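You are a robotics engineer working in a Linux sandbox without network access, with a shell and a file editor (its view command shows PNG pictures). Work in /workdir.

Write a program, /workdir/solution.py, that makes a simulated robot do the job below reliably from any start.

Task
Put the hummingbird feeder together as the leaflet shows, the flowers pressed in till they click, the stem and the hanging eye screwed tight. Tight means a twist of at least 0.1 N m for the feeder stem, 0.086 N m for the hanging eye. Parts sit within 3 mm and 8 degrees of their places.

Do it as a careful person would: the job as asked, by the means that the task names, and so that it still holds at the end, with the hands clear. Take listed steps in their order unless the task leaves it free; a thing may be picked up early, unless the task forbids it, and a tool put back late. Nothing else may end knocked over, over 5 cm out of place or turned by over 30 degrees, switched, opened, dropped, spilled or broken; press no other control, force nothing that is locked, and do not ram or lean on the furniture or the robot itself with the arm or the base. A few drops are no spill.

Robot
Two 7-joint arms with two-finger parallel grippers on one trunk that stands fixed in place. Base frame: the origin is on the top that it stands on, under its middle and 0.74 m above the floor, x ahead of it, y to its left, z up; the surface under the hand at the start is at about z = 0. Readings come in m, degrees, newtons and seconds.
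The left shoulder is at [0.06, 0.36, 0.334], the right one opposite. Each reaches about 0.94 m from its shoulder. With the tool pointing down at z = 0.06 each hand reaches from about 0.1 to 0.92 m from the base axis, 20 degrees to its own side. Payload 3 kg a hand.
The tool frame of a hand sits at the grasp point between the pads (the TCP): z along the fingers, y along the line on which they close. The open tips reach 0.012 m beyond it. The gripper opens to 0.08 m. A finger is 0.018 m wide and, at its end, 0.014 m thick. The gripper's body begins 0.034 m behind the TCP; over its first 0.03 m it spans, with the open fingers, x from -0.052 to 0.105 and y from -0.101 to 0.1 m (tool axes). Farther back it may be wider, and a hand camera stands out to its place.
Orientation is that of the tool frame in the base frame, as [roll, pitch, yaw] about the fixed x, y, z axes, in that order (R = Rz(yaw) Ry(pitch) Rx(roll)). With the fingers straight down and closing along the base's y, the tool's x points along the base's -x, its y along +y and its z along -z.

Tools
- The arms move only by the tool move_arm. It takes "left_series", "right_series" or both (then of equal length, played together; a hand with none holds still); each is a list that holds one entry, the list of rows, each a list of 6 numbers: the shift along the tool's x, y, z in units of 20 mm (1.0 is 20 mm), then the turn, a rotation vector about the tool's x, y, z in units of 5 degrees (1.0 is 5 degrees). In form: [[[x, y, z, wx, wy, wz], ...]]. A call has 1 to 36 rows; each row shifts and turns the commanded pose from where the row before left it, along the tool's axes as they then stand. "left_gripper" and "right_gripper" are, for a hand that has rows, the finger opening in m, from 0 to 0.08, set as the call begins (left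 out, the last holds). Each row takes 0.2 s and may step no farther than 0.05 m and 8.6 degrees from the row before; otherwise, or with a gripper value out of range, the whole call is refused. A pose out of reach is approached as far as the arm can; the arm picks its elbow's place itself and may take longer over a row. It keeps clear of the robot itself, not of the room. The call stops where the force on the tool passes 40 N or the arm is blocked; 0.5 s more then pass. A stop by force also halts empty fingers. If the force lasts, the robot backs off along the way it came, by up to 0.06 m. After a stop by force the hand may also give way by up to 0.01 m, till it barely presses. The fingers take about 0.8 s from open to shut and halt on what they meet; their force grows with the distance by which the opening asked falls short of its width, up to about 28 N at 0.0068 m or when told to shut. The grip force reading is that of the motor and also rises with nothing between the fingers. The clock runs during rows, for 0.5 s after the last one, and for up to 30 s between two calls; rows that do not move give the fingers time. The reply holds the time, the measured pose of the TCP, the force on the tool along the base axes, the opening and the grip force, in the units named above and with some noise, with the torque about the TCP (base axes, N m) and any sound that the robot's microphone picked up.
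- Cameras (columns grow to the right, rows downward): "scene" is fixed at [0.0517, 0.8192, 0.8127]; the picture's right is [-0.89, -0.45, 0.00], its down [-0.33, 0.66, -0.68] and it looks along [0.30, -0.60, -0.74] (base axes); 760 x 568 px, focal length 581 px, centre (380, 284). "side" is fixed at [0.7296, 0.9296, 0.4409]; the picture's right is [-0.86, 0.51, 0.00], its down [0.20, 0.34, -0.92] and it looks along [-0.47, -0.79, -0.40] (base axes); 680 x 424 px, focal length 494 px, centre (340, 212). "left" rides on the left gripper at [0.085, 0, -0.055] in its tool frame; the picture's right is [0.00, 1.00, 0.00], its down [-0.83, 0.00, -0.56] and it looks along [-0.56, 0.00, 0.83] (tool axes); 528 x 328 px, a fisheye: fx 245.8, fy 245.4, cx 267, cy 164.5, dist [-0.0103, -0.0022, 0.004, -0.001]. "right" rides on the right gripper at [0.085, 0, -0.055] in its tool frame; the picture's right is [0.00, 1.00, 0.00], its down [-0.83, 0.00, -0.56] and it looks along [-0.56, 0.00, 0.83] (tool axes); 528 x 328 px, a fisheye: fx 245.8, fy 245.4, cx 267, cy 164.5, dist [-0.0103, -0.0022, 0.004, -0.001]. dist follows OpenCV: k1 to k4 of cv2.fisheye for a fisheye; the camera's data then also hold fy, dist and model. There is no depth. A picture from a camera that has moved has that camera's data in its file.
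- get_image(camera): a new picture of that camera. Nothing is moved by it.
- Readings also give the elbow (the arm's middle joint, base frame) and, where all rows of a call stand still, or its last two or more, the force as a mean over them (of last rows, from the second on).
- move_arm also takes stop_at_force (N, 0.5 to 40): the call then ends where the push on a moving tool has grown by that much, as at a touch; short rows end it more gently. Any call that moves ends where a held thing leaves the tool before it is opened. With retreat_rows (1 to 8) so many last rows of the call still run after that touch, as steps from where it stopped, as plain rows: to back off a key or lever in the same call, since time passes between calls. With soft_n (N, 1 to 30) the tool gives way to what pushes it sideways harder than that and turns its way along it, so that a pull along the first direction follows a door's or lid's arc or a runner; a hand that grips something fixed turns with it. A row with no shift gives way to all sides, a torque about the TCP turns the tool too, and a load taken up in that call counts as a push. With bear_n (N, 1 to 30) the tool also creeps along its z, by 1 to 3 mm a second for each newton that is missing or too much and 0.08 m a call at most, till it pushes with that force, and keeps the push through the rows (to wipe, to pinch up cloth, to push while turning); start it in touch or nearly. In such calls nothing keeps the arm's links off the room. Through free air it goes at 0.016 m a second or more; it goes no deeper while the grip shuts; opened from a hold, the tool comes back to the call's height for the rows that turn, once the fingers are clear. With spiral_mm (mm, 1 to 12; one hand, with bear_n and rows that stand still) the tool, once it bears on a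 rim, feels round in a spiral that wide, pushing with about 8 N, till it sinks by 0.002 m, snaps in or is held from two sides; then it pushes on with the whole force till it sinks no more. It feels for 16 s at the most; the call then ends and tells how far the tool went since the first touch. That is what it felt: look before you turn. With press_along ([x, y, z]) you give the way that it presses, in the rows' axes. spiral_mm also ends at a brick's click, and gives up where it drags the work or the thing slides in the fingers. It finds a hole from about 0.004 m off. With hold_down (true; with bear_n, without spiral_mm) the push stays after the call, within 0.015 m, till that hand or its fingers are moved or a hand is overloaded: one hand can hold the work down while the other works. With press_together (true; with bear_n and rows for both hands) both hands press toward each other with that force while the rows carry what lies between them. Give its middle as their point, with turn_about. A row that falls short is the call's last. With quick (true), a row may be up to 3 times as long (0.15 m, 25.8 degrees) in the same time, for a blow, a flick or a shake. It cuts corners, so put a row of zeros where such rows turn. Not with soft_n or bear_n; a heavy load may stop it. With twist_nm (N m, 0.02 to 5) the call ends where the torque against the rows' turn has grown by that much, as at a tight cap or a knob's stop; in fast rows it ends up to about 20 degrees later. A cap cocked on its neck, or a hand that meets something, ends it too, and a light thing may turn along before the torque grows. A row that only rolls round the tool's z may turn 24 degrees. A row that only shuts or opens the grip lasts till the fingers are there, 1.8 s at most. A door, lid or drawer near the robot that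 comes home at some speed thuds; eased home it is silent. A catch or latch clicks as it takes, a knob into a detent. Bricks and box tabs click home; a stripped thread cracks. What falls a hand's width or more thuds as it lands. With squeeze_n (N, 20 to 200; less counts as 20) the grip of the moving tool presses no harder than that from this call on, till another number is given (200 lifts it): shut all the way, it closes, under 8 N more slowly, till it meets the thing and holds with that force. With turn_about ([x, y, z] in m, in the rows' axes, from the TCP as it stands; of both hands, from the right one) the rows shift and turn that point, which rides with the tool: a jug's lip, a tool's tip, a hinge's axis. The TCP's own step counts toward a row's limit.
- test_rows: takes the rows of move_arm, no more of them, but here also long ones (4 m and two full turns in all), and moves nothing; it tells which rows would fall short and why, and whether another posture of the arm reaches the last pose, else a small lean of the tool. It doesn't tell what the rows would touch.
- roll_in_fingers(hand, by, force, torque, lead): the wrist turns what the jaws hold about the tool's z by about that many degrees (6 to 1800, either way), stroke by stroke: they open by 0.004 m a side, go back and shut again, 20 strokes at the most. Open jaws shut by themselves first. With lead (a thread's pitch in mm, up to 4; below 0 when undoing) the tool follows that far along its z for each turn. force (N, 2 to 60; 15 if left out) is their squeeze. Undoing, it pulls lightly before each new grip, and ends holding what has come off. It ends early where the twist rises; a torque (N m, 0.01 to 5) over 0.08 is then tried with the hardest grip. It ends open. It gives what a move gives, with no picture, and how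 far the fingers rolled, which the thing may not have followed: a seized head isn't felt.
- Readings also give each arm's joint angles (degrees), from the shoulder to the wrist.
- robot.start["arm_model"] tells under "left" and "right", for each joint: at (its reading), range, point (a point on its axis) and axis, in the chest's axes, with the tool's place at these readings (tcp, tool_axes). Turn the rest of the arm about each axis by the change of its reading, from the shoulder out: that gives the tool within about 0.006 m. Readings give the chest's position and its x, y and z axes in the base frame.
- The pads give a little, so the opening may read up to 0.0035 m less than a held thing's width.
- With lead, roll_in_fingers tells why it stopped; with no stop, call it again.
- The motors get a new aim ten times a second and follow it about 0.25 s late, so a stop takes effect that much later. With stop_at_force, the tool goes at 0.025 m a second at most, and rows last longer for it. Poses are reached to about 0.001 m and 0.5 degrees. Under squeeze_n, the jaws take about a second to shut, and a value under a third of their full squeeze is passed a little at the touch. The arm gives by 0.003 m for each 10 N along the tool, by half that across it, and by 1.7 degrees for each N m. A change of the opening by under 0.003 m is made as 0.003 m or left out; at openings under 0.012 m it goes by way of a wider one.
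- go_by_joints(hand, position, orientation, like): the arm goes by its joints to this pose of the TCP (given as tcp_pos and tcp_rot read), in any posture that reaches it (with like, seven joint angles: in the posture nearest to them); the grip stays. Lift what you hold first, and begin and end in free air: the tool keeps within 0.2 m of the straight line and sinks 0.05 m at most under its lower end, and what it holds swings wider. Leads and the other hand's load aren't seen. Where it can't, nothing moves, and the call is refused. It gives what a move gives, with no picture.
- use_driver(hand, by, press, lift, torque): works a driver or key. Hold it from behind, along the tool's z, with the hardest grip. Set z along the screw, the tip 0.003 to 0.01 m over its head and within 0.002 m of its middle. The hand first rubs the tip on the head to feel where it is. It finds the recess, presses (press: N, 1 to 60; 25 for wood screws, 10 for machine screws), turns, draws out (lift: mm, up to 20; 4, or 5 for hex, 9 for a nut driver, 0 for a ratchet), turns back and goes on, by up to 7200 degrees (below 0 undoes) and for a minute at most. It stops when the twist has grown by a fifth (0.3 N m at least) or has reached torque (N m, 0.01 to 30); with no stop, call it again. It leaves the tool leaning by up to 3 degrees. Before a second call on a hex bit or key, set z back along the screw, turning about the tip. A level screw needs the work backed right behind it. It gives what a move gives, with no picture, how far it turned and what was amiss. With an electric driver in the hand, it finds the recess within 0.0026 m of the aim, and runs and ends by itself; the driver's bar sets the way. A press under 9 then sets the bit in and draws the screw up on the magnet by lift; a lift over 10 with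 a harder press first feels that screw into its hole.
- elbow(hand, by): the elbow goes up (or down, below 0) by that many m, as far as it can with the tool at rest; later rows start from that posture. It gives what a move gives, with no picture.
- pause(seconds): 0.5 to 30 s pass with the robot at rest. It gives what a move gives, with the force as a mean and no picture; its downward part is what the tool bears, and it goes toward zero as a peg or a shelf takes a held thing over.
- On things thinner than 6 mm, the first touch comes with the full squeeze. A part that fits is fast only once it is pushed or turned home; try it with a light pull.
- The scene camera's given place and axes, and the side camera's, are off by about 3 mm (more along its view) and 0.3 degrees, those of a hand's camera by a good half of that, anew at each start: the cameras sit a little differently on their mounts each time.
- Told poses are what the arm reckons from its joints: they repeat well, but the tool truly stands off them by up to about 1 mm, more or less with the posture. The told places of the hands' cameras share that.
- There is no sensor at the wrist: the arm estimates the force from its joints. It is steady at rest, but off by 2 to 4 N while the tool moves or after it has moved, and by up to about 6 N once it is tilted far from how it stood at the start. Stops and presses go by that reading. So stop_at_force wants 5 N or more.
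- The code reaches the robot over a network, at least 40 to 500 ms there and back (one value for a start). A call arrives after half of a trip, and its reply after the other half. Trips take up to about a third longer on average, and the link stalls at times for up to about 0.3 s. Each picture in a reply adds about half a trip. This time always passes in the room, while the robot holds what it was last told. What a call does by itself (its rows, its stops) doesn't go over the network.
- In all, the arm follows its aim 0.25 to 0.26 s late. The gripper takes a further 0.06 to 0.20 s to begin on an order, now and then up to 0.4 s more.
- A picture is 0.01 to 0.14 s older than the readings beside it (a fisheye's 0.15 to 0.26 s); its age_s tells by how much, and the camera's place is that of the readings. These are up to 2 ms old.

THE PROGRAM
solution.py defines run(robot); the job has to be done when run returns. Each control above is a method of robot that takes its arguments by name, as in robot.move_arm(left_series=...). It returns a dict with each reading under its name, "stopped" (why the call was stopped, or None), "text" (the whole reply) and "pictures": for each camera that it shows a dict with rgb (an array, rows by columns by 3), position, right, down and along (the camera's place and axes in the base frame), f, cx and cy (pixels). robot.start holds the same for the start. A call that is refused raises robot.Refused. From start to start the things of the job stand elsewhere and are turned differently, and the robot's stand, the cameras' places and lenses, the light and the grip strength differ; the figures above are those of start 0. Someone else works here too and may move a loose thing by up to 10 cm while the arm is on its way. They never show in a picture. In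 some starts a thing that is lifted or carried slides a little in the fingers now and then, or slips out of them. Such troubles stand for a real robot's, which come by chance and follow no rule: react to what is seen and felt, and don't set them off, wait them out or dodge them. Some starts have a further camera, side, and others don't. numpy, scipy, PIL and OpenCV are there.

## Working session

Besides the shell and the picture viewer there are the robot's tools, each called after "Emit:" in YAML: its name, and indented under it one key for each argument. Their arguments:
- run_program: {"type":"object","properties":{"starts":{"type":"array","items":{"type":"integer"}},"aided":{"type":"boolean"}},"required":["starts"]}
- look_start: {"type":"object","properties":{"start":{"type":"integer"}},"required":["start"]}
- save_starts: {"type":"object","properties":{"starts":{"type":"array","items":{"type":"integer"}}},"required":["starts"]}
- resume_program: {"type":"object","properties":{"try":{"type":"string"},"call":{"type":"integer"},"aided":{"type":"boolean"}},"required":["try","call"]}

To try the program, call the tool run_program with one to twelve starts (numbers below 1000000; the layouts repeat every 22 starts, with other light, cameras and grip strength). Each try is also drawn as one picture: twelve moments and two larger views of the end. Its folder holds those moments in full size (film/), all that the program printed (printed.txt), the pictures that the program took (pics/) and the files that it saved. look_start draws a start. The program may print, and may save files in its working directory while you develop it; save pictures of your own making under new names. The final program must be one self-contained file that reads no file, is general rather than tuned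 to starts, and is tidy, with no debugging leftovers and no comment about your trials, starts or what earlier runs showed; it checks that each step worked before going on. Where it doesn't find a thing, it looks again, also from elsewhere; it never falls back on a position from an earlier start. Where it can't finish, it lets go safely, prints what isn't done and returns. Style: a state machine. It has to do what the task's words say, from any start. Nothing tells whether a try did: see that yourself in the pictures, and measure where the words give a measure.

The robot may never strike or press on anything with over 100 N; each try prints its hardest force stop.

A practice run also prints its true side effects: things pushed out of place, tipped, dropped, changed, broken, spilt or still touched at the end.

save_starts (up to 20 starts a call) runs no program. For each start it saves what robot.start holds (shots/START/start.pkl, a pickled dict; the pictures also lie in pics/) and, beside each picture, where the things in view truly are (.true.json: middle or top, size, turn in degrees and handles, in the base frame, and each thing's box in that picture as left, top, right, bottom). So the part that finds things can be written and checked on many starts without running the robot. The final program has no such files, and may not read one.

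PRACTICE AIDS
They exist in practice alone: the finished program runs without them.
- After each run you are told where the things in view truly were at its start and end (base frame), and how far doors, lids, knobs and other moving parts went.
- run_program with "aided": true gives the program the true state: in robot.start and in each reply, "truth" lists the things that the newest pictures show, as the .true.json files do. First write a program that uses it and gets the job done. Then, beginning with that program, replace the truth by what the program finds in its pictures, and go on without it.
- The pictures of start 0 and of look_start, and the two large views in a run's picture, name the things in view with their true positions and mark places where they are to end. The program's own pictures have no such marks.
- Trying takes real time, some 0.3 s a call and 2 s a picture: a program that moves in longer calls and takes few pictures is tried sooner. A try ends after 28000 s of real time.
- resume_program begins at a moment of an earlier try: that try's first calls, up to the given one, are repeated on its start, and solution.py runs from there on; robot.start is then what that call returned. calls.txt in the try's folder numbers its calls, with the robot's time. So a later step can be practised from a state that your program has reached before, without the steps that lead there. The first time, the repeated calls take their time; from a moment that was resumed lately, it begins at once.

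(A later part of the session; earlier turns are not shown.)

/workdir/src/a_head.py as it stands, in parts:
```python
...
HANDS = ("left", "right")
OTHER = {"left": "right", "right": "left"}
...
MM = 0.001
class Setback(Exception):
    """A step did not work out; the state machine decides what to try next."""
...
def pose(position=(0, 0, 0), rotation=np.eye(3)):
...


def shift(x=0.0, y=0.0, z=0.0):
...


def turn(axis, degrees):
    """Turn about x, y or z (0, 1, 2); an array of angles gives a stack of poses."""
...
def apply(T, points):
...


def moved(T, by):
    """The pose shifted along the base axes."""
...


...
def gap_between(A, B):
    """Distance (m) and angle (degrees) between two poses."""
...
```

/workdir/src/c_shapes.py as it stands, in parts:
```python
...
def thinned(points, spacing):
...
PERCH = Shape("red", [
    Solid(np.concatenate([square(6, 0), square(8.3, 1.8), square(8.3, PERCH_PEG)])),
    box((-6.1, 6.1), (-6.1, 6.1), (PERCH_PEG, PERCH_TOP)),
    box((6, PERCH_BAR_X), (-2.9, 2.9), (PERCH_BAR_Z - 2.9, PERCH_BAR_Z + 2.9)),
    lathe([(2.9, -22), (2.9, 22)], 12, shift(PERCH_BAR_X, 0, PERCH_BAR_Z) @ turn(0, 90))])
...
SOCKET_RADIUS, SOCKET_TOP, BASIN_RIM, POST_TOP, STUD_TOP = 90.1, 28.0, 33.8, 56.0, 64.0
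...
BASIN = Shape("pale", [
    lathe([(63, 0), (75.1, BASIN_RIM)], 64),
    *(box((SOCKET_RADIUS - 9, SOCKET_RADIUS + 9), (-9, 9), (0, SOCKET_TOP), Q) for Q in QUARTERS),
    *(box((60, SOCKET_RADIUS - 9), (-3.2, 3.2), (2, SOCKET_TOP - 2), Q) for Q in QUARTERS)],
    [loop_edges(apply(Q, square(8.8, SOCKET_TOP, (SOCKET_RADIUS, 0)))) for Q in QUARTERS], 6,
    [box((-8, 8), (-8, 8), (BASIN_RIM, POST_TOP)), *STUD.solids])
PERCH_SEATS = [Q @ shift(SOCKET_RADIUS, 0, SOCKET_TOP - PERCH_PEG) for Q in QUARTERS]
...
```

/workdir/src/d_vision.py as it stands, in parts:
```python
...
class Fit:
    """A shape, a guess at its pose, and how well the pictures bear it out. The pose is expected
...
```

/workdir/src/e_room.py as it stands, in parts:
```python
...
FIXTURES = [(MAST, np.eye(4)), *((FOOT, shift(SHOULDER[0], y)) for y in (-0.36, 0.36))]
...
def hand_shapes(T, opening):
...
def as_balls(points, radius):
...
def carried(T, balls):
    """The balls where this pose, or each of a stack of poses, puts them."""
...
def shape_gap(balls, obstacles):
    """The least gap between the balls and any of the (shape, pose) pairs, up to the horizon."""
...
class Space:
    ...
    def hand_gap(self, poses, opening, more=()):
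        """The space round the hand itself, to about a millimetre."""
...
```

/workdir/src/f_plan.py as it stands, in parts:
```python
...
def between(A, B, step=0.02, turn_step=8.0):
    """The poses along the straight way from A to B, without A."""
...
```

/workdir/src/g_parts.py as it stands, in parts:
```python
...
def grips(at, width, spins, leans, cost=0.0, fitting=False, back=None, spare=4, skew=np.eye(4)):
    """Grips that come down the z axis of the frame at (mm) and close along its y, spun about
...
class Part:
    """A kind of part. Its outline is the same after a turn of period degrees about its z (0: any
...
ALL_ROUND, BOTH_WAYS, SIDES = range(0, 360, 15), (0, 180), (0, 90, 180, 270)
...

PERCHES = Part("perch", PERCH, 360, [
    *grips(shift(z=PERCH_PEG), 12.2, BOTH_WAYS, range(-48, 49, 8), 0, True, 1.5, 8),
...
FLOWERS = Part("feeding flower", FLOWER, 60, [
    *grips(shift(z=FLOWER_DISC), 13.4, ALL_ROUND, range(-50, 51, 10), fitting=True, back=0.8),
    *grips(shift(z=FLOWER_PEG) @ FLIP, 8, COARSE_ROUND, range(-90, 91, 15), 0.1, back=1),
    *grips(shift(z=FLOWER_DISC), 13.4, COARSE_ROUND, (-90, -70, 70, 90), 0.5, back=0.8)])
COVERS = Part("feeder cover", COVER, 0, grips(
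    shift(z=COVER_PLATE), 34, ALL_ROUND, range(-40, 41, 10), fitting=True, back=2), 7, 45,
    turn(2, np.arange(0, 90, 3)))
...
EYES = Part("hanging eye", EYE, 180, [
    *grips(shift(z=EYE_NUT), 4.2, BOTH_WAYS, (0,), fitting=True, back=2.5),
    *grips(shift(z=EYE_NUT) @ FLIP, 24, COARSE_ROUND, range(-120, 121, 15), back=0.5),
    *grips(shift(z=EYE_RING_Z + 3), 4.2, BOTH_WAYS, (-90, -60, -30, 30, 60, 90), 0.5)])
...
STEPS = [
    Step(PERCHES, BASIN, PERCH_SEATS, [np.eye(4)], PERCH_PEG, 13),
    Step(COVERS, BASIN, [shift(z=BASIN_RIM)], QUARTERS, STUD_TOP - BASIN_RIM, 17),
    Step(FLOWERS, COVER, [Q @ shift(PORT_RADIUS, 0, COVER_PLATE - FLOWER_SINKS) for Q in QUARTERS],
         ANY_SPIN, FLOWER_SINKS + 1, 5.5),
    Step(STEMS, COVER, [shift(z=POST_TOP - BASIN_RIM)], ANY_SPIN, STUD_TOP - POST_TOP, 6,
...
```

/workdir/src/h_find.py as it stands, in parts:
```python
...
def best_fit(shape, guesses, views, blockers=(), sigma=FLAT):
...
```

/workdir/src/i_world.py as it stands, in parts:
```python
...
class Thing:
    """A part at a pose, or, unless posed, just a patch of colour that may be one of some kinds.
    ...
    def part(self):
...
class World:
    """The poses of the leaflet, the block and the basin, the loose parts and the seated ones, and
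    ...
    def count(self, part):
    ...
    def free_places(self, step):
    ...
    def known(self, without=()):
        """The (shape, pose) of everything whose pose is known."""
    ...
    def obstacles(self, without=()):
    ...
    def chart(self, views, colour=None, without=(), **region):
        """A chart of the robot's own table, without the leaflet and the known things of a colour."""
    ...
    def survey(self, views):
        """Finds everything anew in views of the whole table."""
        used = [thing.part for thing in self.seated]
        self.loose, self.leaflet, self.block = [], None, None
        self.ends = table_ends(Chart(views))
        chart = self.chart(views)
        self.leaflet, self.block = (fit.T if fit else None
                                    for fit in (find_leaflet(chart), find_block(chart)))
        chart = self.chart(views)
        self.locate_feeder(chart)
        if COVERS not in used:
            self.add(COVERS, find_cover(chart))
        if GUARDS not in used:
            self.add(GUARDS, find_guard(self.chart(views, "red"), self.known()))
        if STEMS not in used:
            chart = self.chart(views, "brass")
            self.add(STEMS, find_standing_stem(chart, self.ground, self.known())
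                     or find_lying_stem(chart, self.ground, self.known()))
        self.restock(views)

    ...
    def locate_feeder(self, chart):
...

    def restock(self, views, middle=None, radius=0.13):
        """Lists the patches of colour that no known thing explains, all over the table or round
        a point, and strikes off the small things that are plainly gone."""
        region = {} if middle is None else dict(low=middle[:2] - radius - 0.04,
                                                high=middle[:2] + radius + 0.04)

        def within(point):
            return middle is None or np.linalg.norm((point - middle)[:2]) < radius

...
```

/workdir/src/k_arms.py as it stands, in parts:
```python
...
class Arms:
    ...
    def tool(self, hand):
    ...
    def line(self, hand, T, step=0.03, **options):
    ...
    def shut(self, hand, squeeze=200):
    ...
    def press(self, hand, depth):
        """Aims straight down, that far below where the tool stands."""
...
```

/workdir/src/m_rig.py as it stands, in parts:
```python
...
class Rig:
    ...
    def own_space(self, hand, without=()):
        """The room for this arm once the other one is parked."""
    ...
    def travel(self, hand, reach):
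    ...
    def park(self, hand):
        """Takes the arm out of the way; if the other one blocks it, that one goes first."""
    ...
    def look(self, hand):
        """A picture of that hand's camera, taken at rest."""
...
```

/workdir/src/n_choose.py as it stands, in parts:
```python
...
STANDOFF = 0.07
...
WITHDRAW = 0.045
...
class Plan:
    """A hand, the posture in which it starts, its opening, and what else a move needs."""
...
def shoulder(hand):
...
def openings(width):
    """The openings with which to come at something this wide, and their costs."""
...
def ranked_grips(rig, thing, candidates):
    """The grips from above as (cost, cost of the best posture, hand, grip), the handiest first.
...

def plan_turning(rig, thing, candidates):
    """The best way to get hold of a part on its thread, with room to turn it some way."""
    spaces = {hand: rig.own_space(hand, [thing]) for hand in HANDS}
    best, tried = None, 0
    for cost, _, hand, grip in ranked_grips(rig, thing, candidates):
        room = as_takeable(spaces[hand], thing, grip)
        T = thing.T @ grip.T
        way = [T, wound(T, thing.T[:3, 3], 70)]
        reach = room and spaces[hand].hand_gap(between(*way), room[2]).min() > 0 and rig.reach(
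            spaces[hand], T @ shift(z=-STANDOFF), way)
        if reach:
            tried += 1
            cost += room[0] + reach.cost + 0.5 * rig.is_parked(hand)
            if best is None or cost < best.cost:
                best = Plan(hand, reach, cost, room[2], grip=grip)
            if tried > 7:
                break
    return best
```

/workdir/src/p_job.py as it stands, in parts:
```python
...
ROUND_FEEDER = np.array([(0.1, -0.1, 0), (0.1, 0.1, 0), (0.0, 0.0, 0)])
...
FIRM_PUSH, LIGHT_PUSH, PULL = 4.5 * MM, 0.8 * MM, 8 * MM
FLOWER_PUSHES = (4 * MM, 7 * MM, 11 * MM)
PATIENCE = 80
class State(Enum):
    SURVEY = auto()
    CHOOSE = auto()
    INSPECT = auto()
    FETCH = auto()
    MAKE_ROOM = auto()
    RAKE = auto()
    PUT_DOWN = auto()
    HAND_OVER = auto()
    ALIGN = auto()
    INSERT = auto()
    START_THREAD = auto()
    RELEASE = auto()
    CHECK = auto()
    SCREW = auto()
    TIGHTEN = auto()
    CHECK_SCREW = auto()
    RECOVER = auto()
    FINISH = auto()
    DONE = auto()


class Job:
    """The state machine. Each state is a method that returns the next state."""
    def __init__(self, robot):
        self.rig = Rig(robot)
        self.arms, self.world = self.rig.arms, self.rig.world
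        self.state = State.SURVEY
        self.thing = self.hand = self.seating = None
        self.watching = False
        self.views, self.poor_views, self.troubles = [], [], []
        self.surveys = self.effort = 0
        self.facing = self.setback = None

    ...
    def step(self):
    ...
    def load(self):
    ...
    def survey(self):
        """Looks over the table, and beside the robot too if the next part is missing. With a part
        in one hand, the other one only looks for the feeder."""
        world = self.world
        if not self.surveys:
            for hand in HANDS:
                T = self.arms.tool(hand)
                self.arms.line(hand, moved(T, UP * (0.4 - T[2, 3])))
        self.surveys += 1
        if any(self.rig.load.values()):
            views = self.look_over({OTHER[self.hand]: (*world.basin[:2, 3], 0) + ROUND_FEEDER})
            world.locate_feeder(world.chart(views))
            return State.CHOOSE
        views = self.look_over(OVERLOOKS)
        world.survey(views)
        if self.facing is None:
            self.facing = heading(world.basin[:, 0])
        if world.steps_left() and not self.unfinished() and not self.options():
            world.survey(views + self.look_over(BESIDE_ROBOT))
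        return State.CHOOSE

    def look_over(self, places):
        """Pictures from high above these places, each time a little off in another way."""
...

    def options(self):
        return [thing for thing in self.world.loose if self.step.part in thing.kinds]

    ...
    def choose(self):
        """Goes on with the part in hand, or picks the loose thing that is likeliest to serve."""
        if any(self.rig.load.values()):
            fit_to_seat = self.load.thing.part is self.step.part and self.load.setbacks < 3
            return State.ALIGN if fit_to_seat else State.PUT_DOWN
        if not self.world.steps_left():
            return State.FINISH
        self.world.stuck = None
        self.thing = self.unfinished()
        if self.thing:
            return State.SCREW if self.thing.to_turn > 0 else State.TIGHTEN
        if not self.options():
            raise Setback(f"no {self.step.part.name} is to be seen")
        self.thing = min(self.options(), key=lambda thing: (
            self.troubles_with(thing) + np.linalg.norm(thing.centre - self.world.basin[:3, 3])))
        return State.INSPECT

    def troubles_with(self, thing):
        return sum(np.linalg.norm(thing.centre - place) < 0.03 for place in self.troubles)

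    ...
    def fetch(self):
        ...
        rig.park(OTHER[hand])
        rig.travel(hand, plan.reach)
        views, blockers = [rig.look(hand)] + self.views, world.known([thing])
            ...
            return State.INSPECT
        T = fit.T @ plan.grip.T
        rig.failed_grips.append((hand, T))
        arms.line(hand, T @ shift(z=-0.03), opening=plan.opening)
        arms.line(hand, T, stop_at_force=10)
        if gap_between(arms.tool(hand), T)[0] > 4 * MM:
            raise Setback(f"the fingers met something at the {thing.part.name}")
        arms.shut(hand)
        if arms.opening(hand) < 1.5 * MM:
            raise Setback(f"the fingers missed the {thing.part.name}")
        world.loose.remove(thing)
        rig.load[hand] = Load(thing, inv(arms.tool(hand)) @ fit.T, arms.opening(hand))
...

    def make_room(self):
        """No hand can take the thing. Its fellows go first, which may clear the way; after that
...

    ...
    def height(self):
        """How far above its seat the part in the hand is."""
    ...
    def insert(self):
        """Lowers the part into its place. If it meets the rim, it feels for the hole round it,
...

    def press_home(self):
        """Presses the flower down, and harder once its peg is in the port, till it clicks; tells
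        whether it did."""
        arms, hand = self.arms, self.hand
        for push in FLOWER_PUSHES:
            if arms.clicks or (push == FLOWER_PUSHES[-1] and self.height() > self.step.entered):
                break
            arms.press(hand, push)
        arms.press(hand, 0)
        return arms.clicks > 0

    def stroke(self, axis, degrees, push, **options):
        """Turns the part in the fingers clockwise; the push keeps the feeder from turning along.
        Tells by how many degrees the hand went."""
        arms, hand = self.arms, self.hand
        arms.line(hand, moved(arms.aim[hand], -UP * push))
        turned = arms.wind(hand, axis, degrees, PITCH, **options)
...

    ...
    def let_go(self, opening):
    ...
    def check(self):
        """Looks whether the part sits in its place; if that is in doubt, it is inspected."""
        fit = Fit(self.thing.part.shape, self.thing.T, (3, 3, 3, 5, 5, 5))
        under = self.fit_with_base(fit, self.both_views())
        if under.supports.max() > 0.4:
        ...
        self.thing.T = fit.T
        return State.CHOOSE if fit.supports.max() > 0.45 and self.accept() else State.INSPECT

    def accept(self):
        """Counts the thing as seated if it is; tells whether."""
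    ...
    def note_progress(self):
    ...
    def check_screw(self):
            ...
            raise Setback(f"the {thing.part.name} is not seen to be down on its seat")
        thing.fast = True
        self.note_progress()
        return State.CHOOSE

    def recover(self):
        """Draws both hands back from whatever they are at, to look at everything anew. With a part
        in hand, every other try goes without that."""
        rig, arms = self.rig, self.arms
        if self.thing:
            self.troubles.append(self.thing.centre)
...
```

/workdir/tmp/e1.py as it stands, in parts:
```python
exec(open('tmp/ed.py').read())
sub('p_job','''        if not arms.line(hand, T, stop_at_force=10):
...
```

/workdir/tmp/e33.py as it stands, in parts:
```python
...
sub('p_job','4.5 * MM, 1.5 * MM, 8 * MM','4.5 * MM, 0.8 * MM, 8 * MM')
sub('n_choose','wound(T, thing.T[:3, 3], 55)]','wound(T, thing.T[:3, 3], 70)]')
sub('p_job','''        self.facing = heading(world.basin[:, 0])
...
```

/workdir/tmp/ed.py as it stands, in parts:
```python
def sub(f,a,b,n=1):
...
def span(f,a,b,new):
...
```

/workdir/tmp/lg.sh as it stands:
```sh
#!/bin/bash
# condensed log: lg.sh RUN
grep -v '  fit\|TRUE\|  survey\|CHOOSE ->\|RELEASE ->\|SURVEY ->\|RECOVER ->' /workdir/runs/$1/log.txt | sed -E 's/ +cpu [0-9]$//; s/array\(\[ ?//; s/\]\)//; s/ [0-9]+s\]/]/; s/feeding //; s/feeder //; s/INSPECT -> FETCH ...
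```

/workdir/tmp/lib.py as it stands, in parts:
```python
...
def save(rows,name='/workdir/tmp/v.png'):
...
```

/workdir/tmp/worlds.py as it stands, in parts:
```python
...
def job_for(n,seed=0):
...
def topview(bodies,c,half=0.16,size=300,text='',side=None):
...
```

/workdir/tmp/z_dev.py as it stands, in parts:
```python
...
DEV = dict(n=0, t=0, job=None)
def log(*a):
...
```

View /workdir/runs/033_start130/film.png

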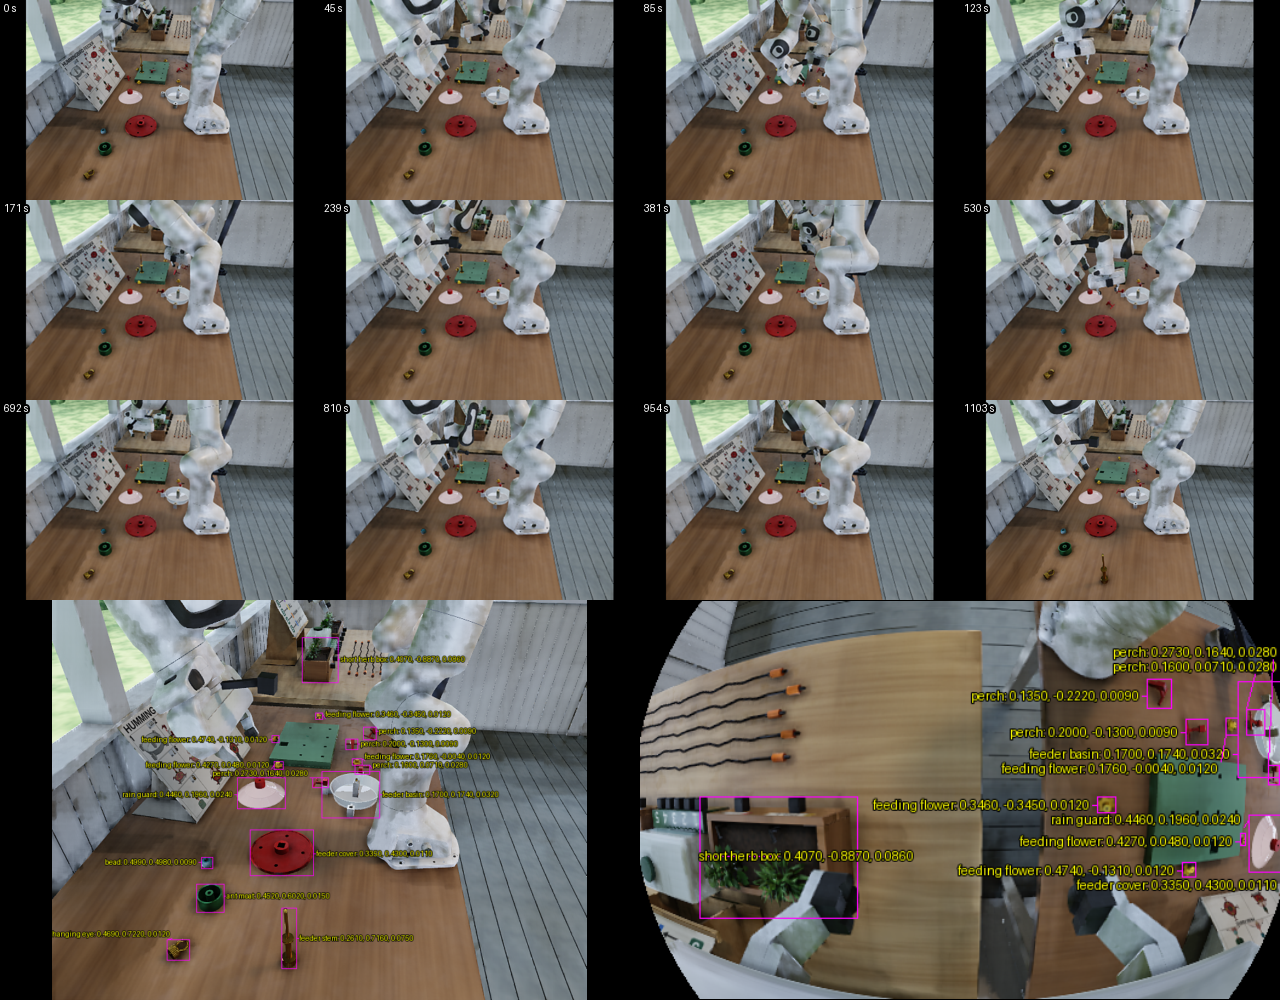

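```bash
cd /workdir; export OMP_NUM_THREADS=1 OPENBLAS_NUM_THREADS=1; cp -r src tmp/src_033; cat > tmp/e2.py <<'E'
exec(open('tmp/ed.py').read())
# flower press
sub('p_job','FLOWER_PUSHES = (4 * MM, 7 * MM, 11 * MM)','FLOWER_PUSHES = np.array([4, 9, 11, 14, 17]) * MM')
span('p_job','    def press_home(self):','    def stroke(self','''    def press_home(self):
        """Presses the flower down till it clicks; tells whether it did. Once its peg is in the
        port, it is pressed harder and harder, and taken anew in case it is wedged."""
        arms, hand = self.arms, self.hand
        for number, push in enumerate(FLOWER_PUSHES):
            if arms.clicks or (number and self.height() > self.step.entered):
                break
            if number > 1:
                arms.press(hand, 0)
                arms.grip(hand, self.load.width + 4 * MM)
                arms.shut(hand)
            arms.press(hand, push)
        arms.press(hand, 0)
        return arms.clicks > 0

''')
# review
sub('i_world','''        self.locate_feeder(chart)
        if COVERS not in used:''','''        self.locate_feeder(chart)
        if all(thing.fast for thing in self.seated):
            for thing in self.lost_perches(views):
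                self.seated.remove(thing)
        if COVERS not in used:''')
sub('i_world','''    def restock(self, views''','''    def lost_perches(self, views):
        """The seated perches that these views do not show in their sockets."""
        return [thing for thing in self.seated if thing.part is PERCHES and best_fit(
            PERCH, [thing.T], views, self.known([thing]), (2, 2, 1, 2, 2, 3)).support < 0.4]

    def restock(self, views''')
sub('p_job','''    CHECK_SCREW = auto()
''','''    CHECK_SCREW = auto()
    REVIEW = auto()
''')
sub('p_job','''    CHOOSE = auto()
''','''    CHOOSE = auto()
    SLIDE_BASIN = auto()
''')
sub('p_job','''            views = self.look_over({OTHER[self.hand]: (*world.basin[:2, 3], 0) + ROUND_FEEDER})
            world.locate_feeder(world.chart(views))
''','''            world.locate_feeder(world.chart(self.look_over_feeder(OTHER[self.hand])))
''')
sub('p_job','''    def options(self):''','''    def look_over_feeder(self, hand):
        return self.look_over({hand: (*self.world.basin[:2, 3], 0) + ROUND_FEEDER})

    def options(self):''')
sub('p_job','''        fit = Fit(self.thing.part.shape, self.thing.T, (3, 3, 3, 5, 5, 5))
''','''        step, fit = self.step, Fit(self.thing.part.shape, self.thing.T, (3, 3, 3, 5, 5, 5))
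''')
sub('p_job','''        return State.CHOOSE if fit.supports.max() > 0.45 and self.accept() else State.INSPECT
''','''        if fit.supports.max() < 0.45 or not self.accept():
            return State.INSPECT
        return State.CHOOSE if self.world.free_places(step) else State.REVIEW
''')
sub('p_job','''        thing.fast = True
        self.note_progress()
        return State.CHOOSE
''','''        thing.fast = True
        self.note_progress()
        return State.REVIEW

    def review(self):
        """After each step, looks whether the perches, which nothing holds down, are still there."""
        lost = self.world.lost_perches(self.look_over_feeder(self.hand))
        return State.SURVEY if lost else State.CHOOSE
''')
# slide
sub('g_parts','''PERCHES = Part(''','''BASINS = Part("feeder basin", BASIN, 90, grips(
    shift(z=BASIN_RIM), 16, SIDES, range(-30, 31, 15), back=4), 30, 0)

PERCHES = Part(''')
sub('n_choose','''def plan_turning(''','''def cramping(xy):
    """By how much these places are too close to the robot for working all round the feeder."""
    lacks = [0.3 - np.linalg.norm(xy - shoulder(hand), axis=-1) for hand in HANDS]
    return np.maximum(np.max([*lacks, 0.22 - np.linalg.norm(xy, axis=-1)], axis=0), 0)


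def plan_slide(rig):
    """How a hand can slide the basin by its post, straight to a less cramped place."""
    world, basin = rig.world, Thing((BASINS,), rig.world.basin)
    feeder = [BASIN, *world.seated]
    outline = as_balls(apply(basin.T, thinned(np.concatenate(
        [BASIN.cloud, *(apply(seat, PERCH.cloud) for seat in PERCH_SEATS)]), 0.01)), 0)
    lengths = np.arange(0, 0.121, 0.01)
    ways = turn(2, np.arange(0, 360, 10))[:, None, :3, 0] * lengths[:, None]
    room = np.array([shape_gap(carried(np.array([pose(way) for way in line]), outline),
                               FIXTURES + world.obstacles(feeder)) for line in ways])
    free = np.logical_and.accumulate(room > min(room[0, 0], 0.02) - 2 * MM, axis=1)
    lacks = cramping(basin.T[:2, 3] + ways[..., :2])
    gains = (lacks[0, 0] - lacks - 0.4 * lengths) * free
    if gains.max() < 0.01:
        return None
    way, plans = ways.reshape(-1, 3)[np.argmax(gains)], []
    spaces = {hand: rig.own_space(hand, feeder) for hand in HANDS}
    for cost, _, hand, grip in ranked_grips(rig, basin, BASINS.grips)[:16]:
        T, opening = basin.T @ grip.T, openings(grip.width)[0][0]
        ends = [T, moved(T, way), moved(T, way) @ shift(z=-WITHDRAW)]
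        reach = spaces[hand].hand_gap(between(*ends[:2]), opening).min() > 3 * MM and rig.reach(
            spaces[hand], T @ shift(z=-STANDOFF), ends)
        if reach:
            plans.append(Plan(hand, reach, cost + reach.cost, opening, grip=grip, way=way))
    return min(plans, key=lambda plan: plan.cost, default=None)


def plan_turning(''')
sub('p_job','self.surveys = self.effort = 0','self.surveys = self.slides = self.effort = 0')
sub('p_job','''        if not self.options():
            raise Setback(f"no {self.step''','''        if cramping(self.world.basin[:2, 3]) > 0.025 and not self.world.count(COVERS):
            if self.slides < 3:
                return State.SLIDE_BASIN
        if not self.options():
            raise Setback(f"no {self.step''')
sub('p_job','''    def troubles_with(self''','''    def slide_basin(self):
        """Slides the basin away from the robot, so that the hands get to all its sockets."""
        rig, arms, world = self.rig, self.arms, self.world
        self.slides += 1
        plan = plan_slide(rig)
        if plan is None:
            return State.CHOOSE
        hand = self.hand = plan.hand
        rig.park(OTHER[hand])
        rig.travel(hand, plan.reach)
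        fit = best_fit(BASIN, [world.basin], [rig.look(hand)], world.known([BASIN]))
        if fit.support < 0.4:
            raise Setback("the basin cannot be made out")
        self.close_on(BASINS, fit.T @ plan.grip.T, plan.opening)
        arms.line(hand, moved(arms.aim[hand], plan.way), stop_at_force=15)
        self.let_go(plan.opening)
        return State.SURVEY

    def troubles_with(self''')
sub('p_job','''        arms.line(hand, T @ shift(z=-0.03), opening=plan.opening)
        arms.line(hand, T, stop_at_force=10)
        if gap_between(arms.tool(hand), T)[0] > 4 * MM:
            raise Setback(f"the fingers met something at the {thing.part.name}")
        arms.shut(hand)
        if arms.opening(hand) < 1.5 * MM:
            raise Setback(f"the fingers missed the {thing.part.name}")
''','''        self.close_on(thing.part, T, plan.opening)
''')
sub('p_job','''    def make_room(self):''','''    def close_on(self, part, T, opening):
        """Brings the fingers round the part, to this tool pose, and shuts them."""
        arms, hand = self.arms, self.hand
        arms.line(hand, T @ shift(z=-0.03), opening=opening)
        arms.line(hand, T, stop_at_force=10)
        if gap_between(arms.tool(hand), T)[0] > 4 * MM:
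            raise Setback(f"the fingers met something at the {part.name}")
        arms.shut(hand)
        if arms.opening(hand) < 1.5 * MM:
            raise Setback(f"the fingers missed the {part.name}")

    def make_room(self):''')
E
python tmp/e2.py; cat tmp/ed.py; grep -n "^def pose" -A12 src/a_head.py; grep -n "^def moved" -A4 src/a_head.py; grep -n "^FLAT" src/*.py
cat > tmp/t56.py <<'E'
exec(open('tmp/lib.py').read()); exec(open('tmp/worlds.py').read())
ims=[]
for n in (1,11,20):
    j=job_for(n); w=j.world; t=time.time(); p=plan_slide(j.rig)
    print(n,cramping(w.basin[:2,3]),p and (p.hand,p.way,round(p.cost,2),cramping(w.basin[:2,3]+p.way[:2]),(w.basin@p.grip.T)[:3,2:].T),'%.1fs'%(time.time()-t))
    T=w.basin@p.grip.T
    ims.append(topview(FIXTURES[1:]+w.known()+hand_shapes(T,p.opening),w.basin[:3,3],0.32,400,str(n)))
    w.basin=moved(w.basin,p.way)
    ims.append(topview(FIXTURES[1:]+w.known()+[(PERCH,w.basin@s) for s in PERCH_SEATS],w.basin[:3,3]-p.way,0.32,400,str(n)))
save([ims[0::2],ims[1::2]])
E
python tmp/t56.py
```

```text
def sub(f,a,b,n=1):
    p='/workdir/src/'+f+'.py' if '/' not in f else f; s=open(p).read()
    assert s.count(a)>=1, ('missing',f,a[:60])
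    assert n==0 or s.count(a)==n, ('count',s.count(a),f,a[:60])
    open(p,'w').write(s.replace(a,b))
def span(f,a,b,new):
    p='/workdir/src/'+f+'.py' if '/' not in f else f; s=open(p).read()
    i=s.index(a); j=s.index(b,i+1) if b else len(s)
    open(p,'w').write(s[:i]+new+s[j:])
39:def pose(position=(0, 0, 0), rotation=np.eye(3)):
40-    T = np.eye(4)
41-    T[:3, :3] = rotation
42-    T[:3, 3] = position
43-    return T
44-
45-
46-def shift(x=0.0, y=0.0, z=0.0):
47-    return pose((x, y, z))
48-
49-
50-def turn(axis, degrees):
51-    """Turn about x, y or z (0, 1, 2); an array of angles gives a stack of poses."""
75:def moved(T, by):
76-    """The pose shifted along the base axes."""
77-    return pose(by) @ T
78-
79-
src/h_find.py:9:FLAT = (20, 20, 0.3, 0.1, 0.1, 15)
1 0.05211898015378427 ('right', array([ 0.03, -0.04,  0.  ]), np.float64(0.85), np.float64(0.002120002187760539), array([[-0.24,  0.09, -0.97],
       [ 0.22,  0.17,  0.05]])) 0.5s
11 0.055173530842762 ('left', array([0.06, 0.02, 0.  ]), np.float64(0.96), np.float64(0.0), array([[-0.5 , -0.02, -0.87],
       [ 0.26, -0.22,  0.05]])) 0.5s
20 0.08390742724471068 ('right', array([ 0.07, -0.04,  0.  ]), np.float64(1.18), np.float64(0.011524616116719344), array([[-0.26,  0.03, -0.97],
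       [ 0.17,  0.17,  0.05]])) 0.5s
```

View /workdir/tmp/v.png

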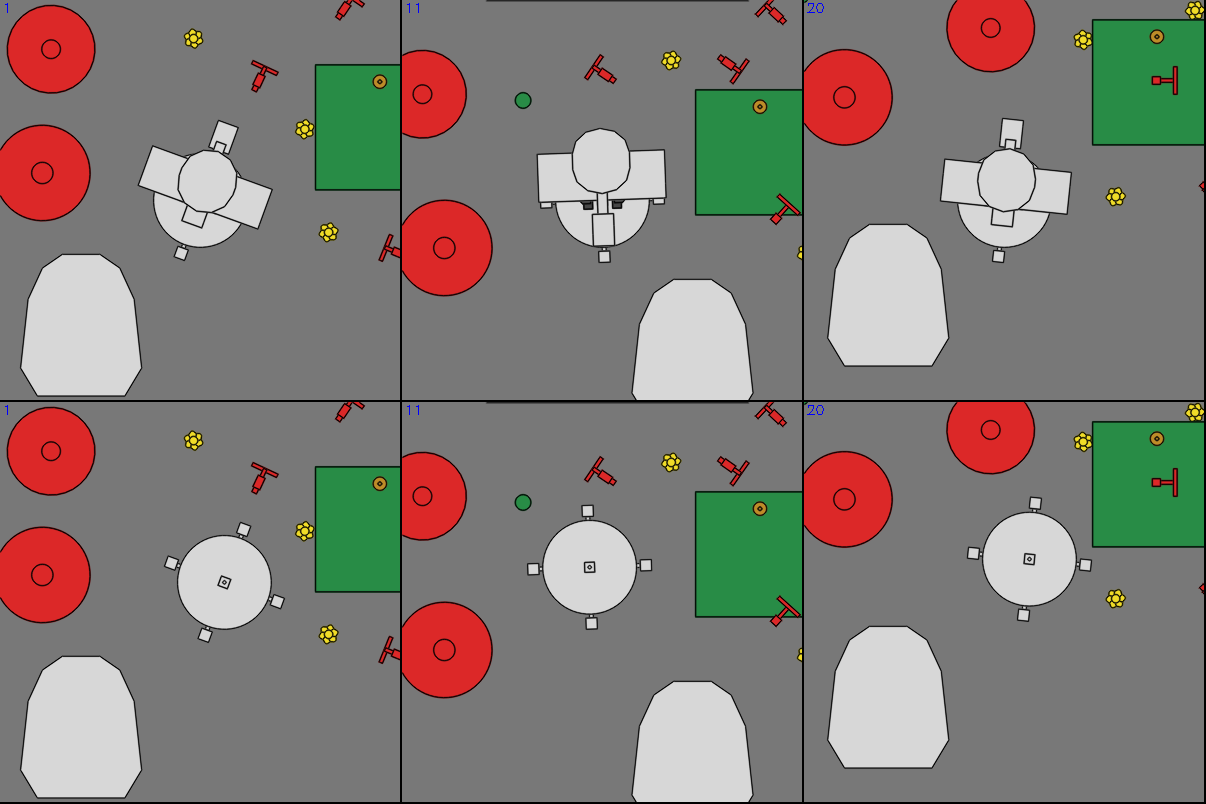

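```bash
cd /workdir; export OMP_NUM_THREADS=1 OPENBLAS_NUM_THREADS=1; python - <<'E'
exec(open('tmp/ed.py').read())
sub('n_choose','''def plan_slide(rig):
    """How a hand can slide the basin by its post, straight to a less cramped place."""
    world, basin = rig.world, Thing((BASINS,), rig.world.basin)
    feeder = [BASIN, *world.seated]
    outline = as_balls(apply(basin.T, thinned(np.concatenate(
        [BASIN.cloud, *(apply(seat, PERCH.cloud) for seat in PERCH_SEATS)]), 0.01)), 0)
    lengths = np.arange(0, 0.121, 0.01)
    ways = turn(2, np.arange(0, 360, 10))[:, None, :3, 0] * lengths[:, None]
    room = np.array([shape_gap(carried(np.array([pose(way) for way in line]), outline),
                               FIXTURES + world.obstacles(feeder)) for line in ways])
''','''def plan_slide(rig):
    """How a hand can slide the basin by its post, straight to a less cramped place."""
    world, basin = rig.world, Thing((BASINS,), rig.world.basin)
    feeder = [BASIN, *world.seated]
    outline = apply(basin.T, thinned(np.concatenate(
        [BASIN.cloud, *(apply(place, PERCH.cloud) for place in STEPS[0].places)]), 0.01))
    lengths = np.arange(0, 0.121, 0.01)
    ways = turn(2, np.arange(0, 360, 10))[:, None, :3, 0] * lengths[:, None]
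    room = shape_gap(as_balls(outline, 0) + np.insert(ways, 3, 0, axis=-1)[:, :, None],
                     FIXTURES + world.obstacles(feeder))
''')
E
sed -i 's/for s in PERCH_SEATS/for s in STEPS[0].places/' tmp/t56.py; python tmp/t56.py
cat > tmp/x_skip.py <<'E'

# dev only: pretend the last perch is in, and hide that from the review till a given part is on
_choose = Job.choose
def _choose2(self):
    w = self.world
    late = {2: FLOWERS, 5: EYES}.get(DEV.setdefault("layout", 2 if abs(w.basin[1, 3]) < 0.04 and w.basin[0, 3] > 0.33 else 5 if abs(w.basin[1, 3] - 0.11) < 0.03 and w.basin[0, 3] > 0.33 else 0))
    if late and w.count(PERCHES) == 3 and not DEV.get("late") and not any(self.rig.load.values()):
        DEV["late"] = late
        w.seated.append(Thing((PERCHES,), w.basin @ w.free_places(STEPS[0])[0])); log("SKIPPED A PERCH")
    return _choose(self)
Job.choose = _choose2
_lost = World.lost_perches
def _lost2(self, views):
    late = DEV.get("late")
    return [] if late and self.count(late) < (4 if late is FLOWERS else 1) else _lost(self, views)
World.lost_perches = _lost2
E
tmp/build.sh tmp/z_dev.py tmp/x_skip.py
```

```text
1 0.05211898015378427 ('right', array([ 0.03, -0.04,  0.  ]), np.float64(0.85), np.float64(0.002120002187760539), array([[-0.24,  0.09, -0.97],
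       [ 0.22,  0.17,  0.05]])) 0.3s
11 0.055173530842762 ('left', array([0.05, 0.03, 0.  ]), np.float64(0.96), np.float64(0.0), array([[-0.5 , -0.02, -0.87],
       [ 0.26, -0.22,  0.05]])) 0.3s
20 0.08390742724471068 ('right', array([ 0.06, -0.04,  0.  ]), np.float64(1.18), np.float64(0.02079972919375528), array([[-0.26,  0.03, -0.97],
       [ 0.17,  0.17,  0.05]])) 0.3s
3165 solution.py
```

Emit:
run_program:
  starts: [20,1,2,5]
  aided: true

```text
start 20: the program ran to its end; ended at 1796 s after 1077 calls; force stops 1, the hardest at 40 N; side effects: none; picture: runs/034_start20/film.png
truly, at the start (base frame, m): feeder basin middle [0.17, 0.174, 0.032], turned 84.0 degrees; feeder cover middle [0.335, 0.43, 0.011], turned -3.0 degrees; perch middle [0.18, -0.158, 0.009], turned -134.0 degrees; perch middle [0.362, -0.083, 0.026], turned -90.0 degrees; perch middle [0.512, 0.001, 0.009], turned -62.0 degrees; perch middle [0.135, -0.222, 0.009], turned 55.0 degrees; rain guard middle [0.446, 0.196, 0.024], turned 14.0 degrees; bead middle [0.499, 0.498, 0.009], turned -133.0 degrees; ant moat middle [0.452, 0.602, 0.015], turned -139.0 degrees; feeding flower middle [0.294, -0.303, 0.012], turned 54.0 degrees; feeding flower middle [0.427, 0.048, 0.012], turned -53.0 degrees; feeding flower middle [0.176, -0.004, 0.012], turned 37.0 degrees; feeding flower middle [0.474, -0.131, 0.012], turned 156.0 degrees; feeder stem middle [0.432, -0.07, 0.081], turned -90.0 degrees; hanging eye middle [0.469, 0.722, 0.012], turned -33.0 degrees; leaflet middle [0.661, 0.137, 0.133], turned -94.0 degrees
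truly, at the end (base frame, m): feeder basin middle [0.229, 0.168, 0.032], turned 84.0 degrees; feeder cover middle [0.228, 0.168, 0.045], turned 84.0 degrees; perch middle [0.239, 0.271, 0.028], turned 84.0 degrees; perch middle [0.332, 0.158, 0.028], turned -6.0 degrees; perch middle [0.218, 0.065, 0.028], turned -96.0 degrees; perch middle [0.125, 0.179, 0.028], turned 174.0 degrees; rain guard middle [0.229, 0.168, 0.126], turned 24.0 degrees; bead middle [0.228, 0.168, 0.159], turned 177.0 degrees; ant moat middle [0.229, 0.169, 0.183], turned 118.0 degrees; feeding flower middle [0.175, 0.174, 0.044], turned 163.0 degrees; feeding flower middle [0.223, 0.116, 0.044], turned -85.0 degrees; feeding flower middle [0.281, 0.163, 0.044], turned -133.0 degrees; feeding flower middle [0.234, 0.221, 0.044], turned 55.0 degrees; feeder stem middle [0.229, 0.168, 0.131], turned -63.0 degrees; hanging eye middle [0.229, 0.168, 0.218], turned -141.0 degrees; short herb box middle [0.407, -0.887, 0.086], turned -90.0 degrees
seated 14 t 1796 cpu 144 [] 0

start 1: the program ran to its end; ended at 1275 s after 974 calls; force stops 0; side effects: none; picture: runs/034_start1/film.png
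truly, at the start (base frame, m): feeder basin middle [0.218, 0.169, 0.032], turned 160.0 degrees; feeder cover middle [0.262, 0.422, 0.011], turned -103.0 degrees; perch middle [0.136, -0.143, 0.009], turned 68.0 degrees; perch middle [0.415, 0.073, 0.009], turned -25.0 degrees; perch middle [0.529, -0.064, 0.009], turned -34.0 degrees; perch middle [0.474, -0.225, 0.009], turned -43.0 degrees; rain guard middle [0.46, 0.408, 0.024], turned -94.0 degrees; bead middle [0.63, 0.6, 0.009], turned -91.0 degrees; ant moat middle [0.261, 0.612, 0.015], turned 23.0 degrees; feeding flower middle [0.477, 0.18, 0.012], turned 70.0 degrees; feeding flower middle [0.332, 0.002, 0.012], turned 172.0 degrees; feeding flower middle [0.167, -0.036, 0.012], turned -15.0 degrees; feeding flower middle [0.188, -0.291, 0.012], turned -136.0 degrees; feeder stem middle [0.408, -0.118, 0.081], turned -90.0 degrees; hanging eye middle [0.452, 0.529, 0.012], turned -127.0 degrees; leaflet middle [0.667, 0.103, 0.133], turned -93.0 degrees
truly, at the end (base frame, m): feeder basin middle [0.256, 0.15, 0.032], turned 160.0 degrees; feeder cover middle [0.256, 0.15, 0.045], turned -21.0 degrees; perch middle [0.353, 0.115, 0.028], turned -20.0 degrees; perch middle [0.22, 0.053, 0.028], turned -110.0 degrees; perch middle [0.159, 0.186, 0.028], turned 160.0 degrees; perch middle [0.292, 0.248, 0.028], turned 70.0 degrees; rain guard middle [0.255, 0.15, 0.126], turned -139.0 degrees; bead middle [0.256, 0.15, 0.159], turned -79.0 degrees; ant moat middle [0.256, 0.15, 0.183], turned -59.0 degrees; feeding flower middle [0.237, 0.101, 0.044], turned 40.0 degrees; feeding flower middle [0.206, 0.169, 0.044], turned 168.0 degrees; feeding flower middle [0.305, 0.131, 0.044], turned -12.0 degrees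; feeding flower middle [0.275, 0.2, 0.044], turned -141.0 degrees; feeder stem middle [0.256, 0.15, 0.131], turned 35.0 degrees; hanging eye middle [0.256, 0.15, 0.218], turned 27.0 degrees
seated 14 t 1275 cpu 112 [] 0

start 2: the program ran to its end; ended at 1283 s after 940 calls; force stops 1, the hardest at 40 N; side effects: none; picture: runs/034_start2/film.png
truly, at the start (base frame, m): feeder basin middle [0.347, 0.003, 0.032], turned -99.0 degrees; feeder cover middle [0.131, 0.155, 0.011], turned -86.0 degrees; perch middle [0.338, -0.213, 0.026], turned -90.0 degrees; perch middle [0.335, -0.499, 0.009], turned -25.0 degrees; perch middle [0.506, -0.23, 0.009], turned 101.0 degrees; perch middle [0.511, -0.135, 0.009], turned -99.0 degrees; rain guard middle [0.363, 0.229, 0.024], turned -61.0 degrees; bead middle [0.343, 0.372, 0.009], turned -159.0 degrees; ant moat middle [0.363, 0.49, 0.015], turned -167.0 degrees; feeding flower middle [0.192, -0.121, 0.012], turned 140.0 degrees; feeding flower middle [0.477, -0.321, 0.012], turned 42.0 degrees; feeding flower middle [0.235, -0.476, 0.012], turned 117.0 degrees; feeding flower middle [0.171, -0.212, 0.012], turned -86.0 degrees; feeder stem middle [0.408, -0.268, 0.081], turned -90.0 degrees; hanging eye middle [0.478, 0.404, 0.012], turned 70.0 degrees; leaflet middle [0.682, 0.052, 0.133], turned -90.0 degrees
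truly, at the end (base frame, m): feeder basin middle [0.356, 0.003, 0.032], turned -99.0 degrees; feeder cover middle [0.356, 0.003, 0.045], turned -99.0 degrees; perch middle [0.253, 0.018, 0.028], turned 171.0 degrees; perch middle [0.458, -0.013, 0.028], turned -9.0 degrees; perch middle [0.371, 0.105, 0.028], turned 81.0 degrees; perch middle [0.341, -0.1, 0.028], turned -99.0 degrees; rain guard middle [0.356, 0.003, 0.126], turned -7.0 degrees; bead middle [0.356, 0.003, 0.159], turned -49.0 degrees; ant moat middle [0.355, 0.003, 0.183], turned -105.0 degrees; feeding flower middle [0.348, -0.049, 0.044], turned -90.0 degrees; feeding flower middle [0.364, 0.055, 0.044], turned 69.0 degrees; feeding flower middle [0.304, 0.011, 0.044], turned -159.0 degrees; feeding flower middle [0.409, -0.005, 0.044], turned -138.0 degrees; feeder stem middle [0.356, 0.003, 0.131], turned -81.0 degrees; hanging eye middle [0.356, 0.003, 0.218], turned -178.0 degrees
seated 14 t 1283 cpu 115 [] 0

start 5: the program ran to its end; ended at 2536 s after 1521 calls; force stops 0; side effects: none; picture: runs/034_start5/film.png
truly, at the start (base frame, m): feeder basin middle [0.354, 0.107, 0.032], turned -174.0 degrees; feeder cover middle [0.292, 0.314, 0.011], turned 91.0 degrees; perch middle [0.338, -0.113, 0.026], turned -90.0 degrees; perch middle [0.501, -0.105, 0.009], turned -59.0 degrees; perch middle [0.417, -0.056, 0.021], turned -42.0 degrees; perch middle [0.24, -0.367, 0.009], turned -29.0 degrees; rain guard middle [0.486, 0.324, 0.024], turned -95.0 degrees; bead middle [0.513, 0.18, 0.009], turned -173.0 degrees; ant moat middle [0.533, 0.511, 0.015], turned 17.0 degrees; feeding flower middle [0.199, -0.212, 0.012], turned 119.0 degrees; feeding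 flower middle [0.316, -0.385, 0.012], turned 34.0 degrees; feeding flower middle [0.484, -0.203, 0.012], turned -74.0 degrees; feeding flower middle [0.217, -0.045, 0.012], turned 38.0 degrees; feeder stem middle [0.408, -0.168, 0.081], turned -90.0 degrees; hanging eye middle [0.218, 0.427, 0.012], turned -153.0 degrees; leaflet middle [0.66, 0.017, 0.133], turned -87.0 degrees
truly, at the end (base frame, m): feeder basin middle [0.359, 0.109, 0.032], turned -178.0 degrees; feeder cover middle [0.359, 0.109, 0.045], turned 93.0 degrees; perch middle [0.363, 0.005, 0.028], turned -88.0 degrees; perch middle [0.256, 0.105, 0.028], turned -178.0 degrees; perch middle [0.463, 0.113, 0.028], turned 2.0 degrees; perch middle [0.41, 0.263, 0.009], turned 75.0 degrees; rain guard middle [0.359, 0.109, 0.126], turned 176.0 degrees; bead middle [0.359, 0.108, 0.159], turned 173.0 degrees; ant moat middle [0.359, 0.109, 0.183], turned -50.0 degrees; feeding flower middle [0.307, 0.106, 0.044], turned -167.0 degrees; feeding flower middle [0.357, 0.161, 0.044], turned 142.0 degrees; feeding flower middle [0.362, 0.056, 0.044], turned -58.0 degrees; feeding flower middle [0.412, 0.111, 0.044], turned 75.0 degrees; feeder stem middle [0.359, 0.109, 0.131], turned -48.0 degrees; hanging eye middle [0.359, 0.109, 0.218], turned -166.0 degrees
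Not done: 1 x perch
The last setback: the right arm has no way for its next move
seated 13 t 2536 cpu 279 ['1415 put_down: the right arm has no way for its next move'] 1
```

```bash
cd /workdir; export OMP_NUM_THREADS=1 OPENBLAS_NUM_THREADS=1; python tmp/chk.py 034; tmp/lg.sh 034_start5 | tail -2 | cut -c1-1800; tmp/lg.sh 034_start20 | cut -c1-420
```

```text
034_start1 {'snap': 4} off[0.68 0.94] z0.1350 off[-0.12 -0.76] z0.2240 stem over 9 then 19 eye over 27 extra screws 0 tests 0 insert calls []
034_start2 {'snap': 4} off[0.48 0.37] z0.1350 off[1.79 0.03] z0.2240 stem over 9 then 22 eye over 31 extra screws 0 tests 0 insert calls [3]
034_start20 {'snap': 4} off[0.6 0.8] z0.1350 off[0.97 1.14] z0.2240 stem over 7 then 15 eye over 20 extra screws 0 tests 0 insert calls []
034_start5 {'snap': 4} off[0.21 0.39] z0.1350 off[-0.1  0.54] z0.2240 stem over 9 then 17 eye over 26 extra screws 0 tests 0 insert calls [5]
[301] INSPECT -> CHOOSE (hanging eye, 0.22, 0.42, 0.01, tilt 89) [308] I(flower, 0.2 , -0.21, 0.01, tilt 0) [317] Fleft [330] A [332] In [338] ok
[348] I(flower, 0.32, -0.39, 0.01, tilt 0) [359] Fleft [374] A [376] In [382] CHECK -> INSPECT [391] INSPECT -> CHOOSE (flower, 0.35, 0.16, 0.05, tilt 0) [398] I(stem, 0.41, -0.17, 0.05, tilt 0) [407] Fleft [422] A [423] INSERT -> START_THREAD [434] START_THREAD -> RELEASE [509] SCREW -> TIGHTEN [537] TIGHTEN -> CHECK_SCREW [543] CHECK_SCREW -> REVIEW [550] REVIEW -> CHOOSE [556] I(rain guard, 0.49, 0.32, 0.04, tilt 0) [567] Fleft [580] A [581] In [587] CHECK -> REVIEW [598] REVIEW -> CHOOSE [604] I(bead, 0.51, 0.18, 0.01, tilt 0) [614] Fleft [626] A [627] In [633] CHECK -> REVIEW [643] REVIEW -> CHOOSE [649] I(ant moat, 0.53, 0.51, 0.01, tilt 0) [658] Fleft [670] A [671] In [677] CHECK -> REVIEW [687] REVIEW -> CHOOSE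 [693] I(hanging eye, 0.22, 0.42, 0.01, tilt 91) [702] FETCH -> PUT_DOWN left [711] PUT_DOWN -> INSPECT [718] I(hanging eye, 0.21, -0.01, 0.01, tilt 115) [728] FETCH -> HAND_OVER left [746] HAND_OVER -> ALIGN [760] A [765] INSERT -> START_THREAD [776] START_THREAD -> RELEASE [874] SCREW -> TIGHTEN [897] TIGHTEN -> CHECK_SCREW [903] CHECK_SCREW -> REVIEW [910] REVIEW -> SURVEY [943] I(perch, 0.24, -0.37, 0.01, tilt 35) [956] FETCH -> PUT_DOWN right [963] PUT_DOWN -> INSPECT [969] I(perch, 0.52, -0.12, 0.01, tilt 36) [978] FETCH -> PUT_DOWN right [984] PUT_DOWN -> INSPECT [991] I(perch, 0.5 , -0.07, 0.01, tilt 35) [1001] FETCH -> PUT_DOWN right [1007] PUT_DOWN -> INSPECT [1013] I(perch, 0.5 , -0.19, 0.01, tilt 35) [1022] FETCH -> PUT_DOWN right [1028] PUT_DOWN -> INSPECT [1034] I(perch, 0.5 , -0.25, 0.01, tilt 35) [1046] FETCH -> PUT_DOWN left [1052] PUT_DOWN -> INSPECT [1059] I(perch, 0.2 , -0.01, 0.01, tilt 35) [1068] FETCH -> PUT_DOWN left [1075] PUT_DOWN -> INSPECT [1081] I(perch, 0.5 , -0.01, 0.01, tilt 35) [1090] FETCH -> PUT_DOWN left [1097] PUT_DOWN 
[34] SLIDE_BASIN -> SURVEY [59] SLIDE_BASIN -> CHOOSE [59] SLIDE_BASIN -> CHOOSE [67] I(perch, 0.36, -0.08, 0.03, tilt 2) [79] Fleft [94] A [95] In [101] ok
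[112] I(perch, 0.51, 0. , 0.01, tilt 35) [121] FETCH -> PUT_DOWN right [128] PUT_DOWN -> INSPECT [134] I(perch, 0.32, 0.09, 0.01, tilt 35) [143] Fright [154] A [155] In [161] ok
[172] I(perch, 0.18, -0.16, 0.01, tilt 36) [181] FETCH -> PUT_DOWN left [187] PUT_DOWN -> INSPECT [193] I(perch, 0.2 , -0.12, 0.01, tilt 35) [207] Fright [223] A [224] In [230] ok
[242] I(perch, 0.14, -0.22, 0.01, tilt 36) [255] FETCH -> PUT_DOWN right [261] PUT_DOWN -> INSPECT [271] I(perch, 0.2 , -0.12, 0.01, tilt 35) [284] Fright [297] A [298] In [304] CHECK -> REVIEW [312] REVIEW -> CHOOSE [320] I(cover, 0.34, 0.43, 0.01, tilt 0) [332] Fright [344] A [345] In [351] CHECK -> REVIEW [360] REVIEW -> CHOOSE [366] I(flower, 0.17, -0.01, 0.01, tilt 0) [375] Fright [387] A [389] In [395] ok
[403] I(flower, 0.43, 0.05, 0.01, tilt 0) [413] Fright [424] A [426] In [432] ok
[441] I(flower, 0.47, -0.13, 0.01, tilt 0) [450] Fright [462] A [464] In [470] ok
[482] I(flower, 0.29, -0.3 , 0.01, tilt 0) [491] FETCH -> PUT_DOWN left cpu 14 [497] PUT_DOWN -> INSPECT [504] I(flower, 0.2 , -0.07, 0.01, tilt 0) [513] Fleft [526] A [528] In [534] CHECK -> REVIEW [545] REVIEW -> CHOOSE [552] I(stem, 0.43, -0.07, 0.05, tilt 0) [557] FETCH -> INSPECT right [564] I(stem, 0.43, -0.07, 0.05, tilt 0) [574] Fright [587] A [588] INSERT -> START_THREAD [599] START_THREAD -> RELEASE [674] S
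```

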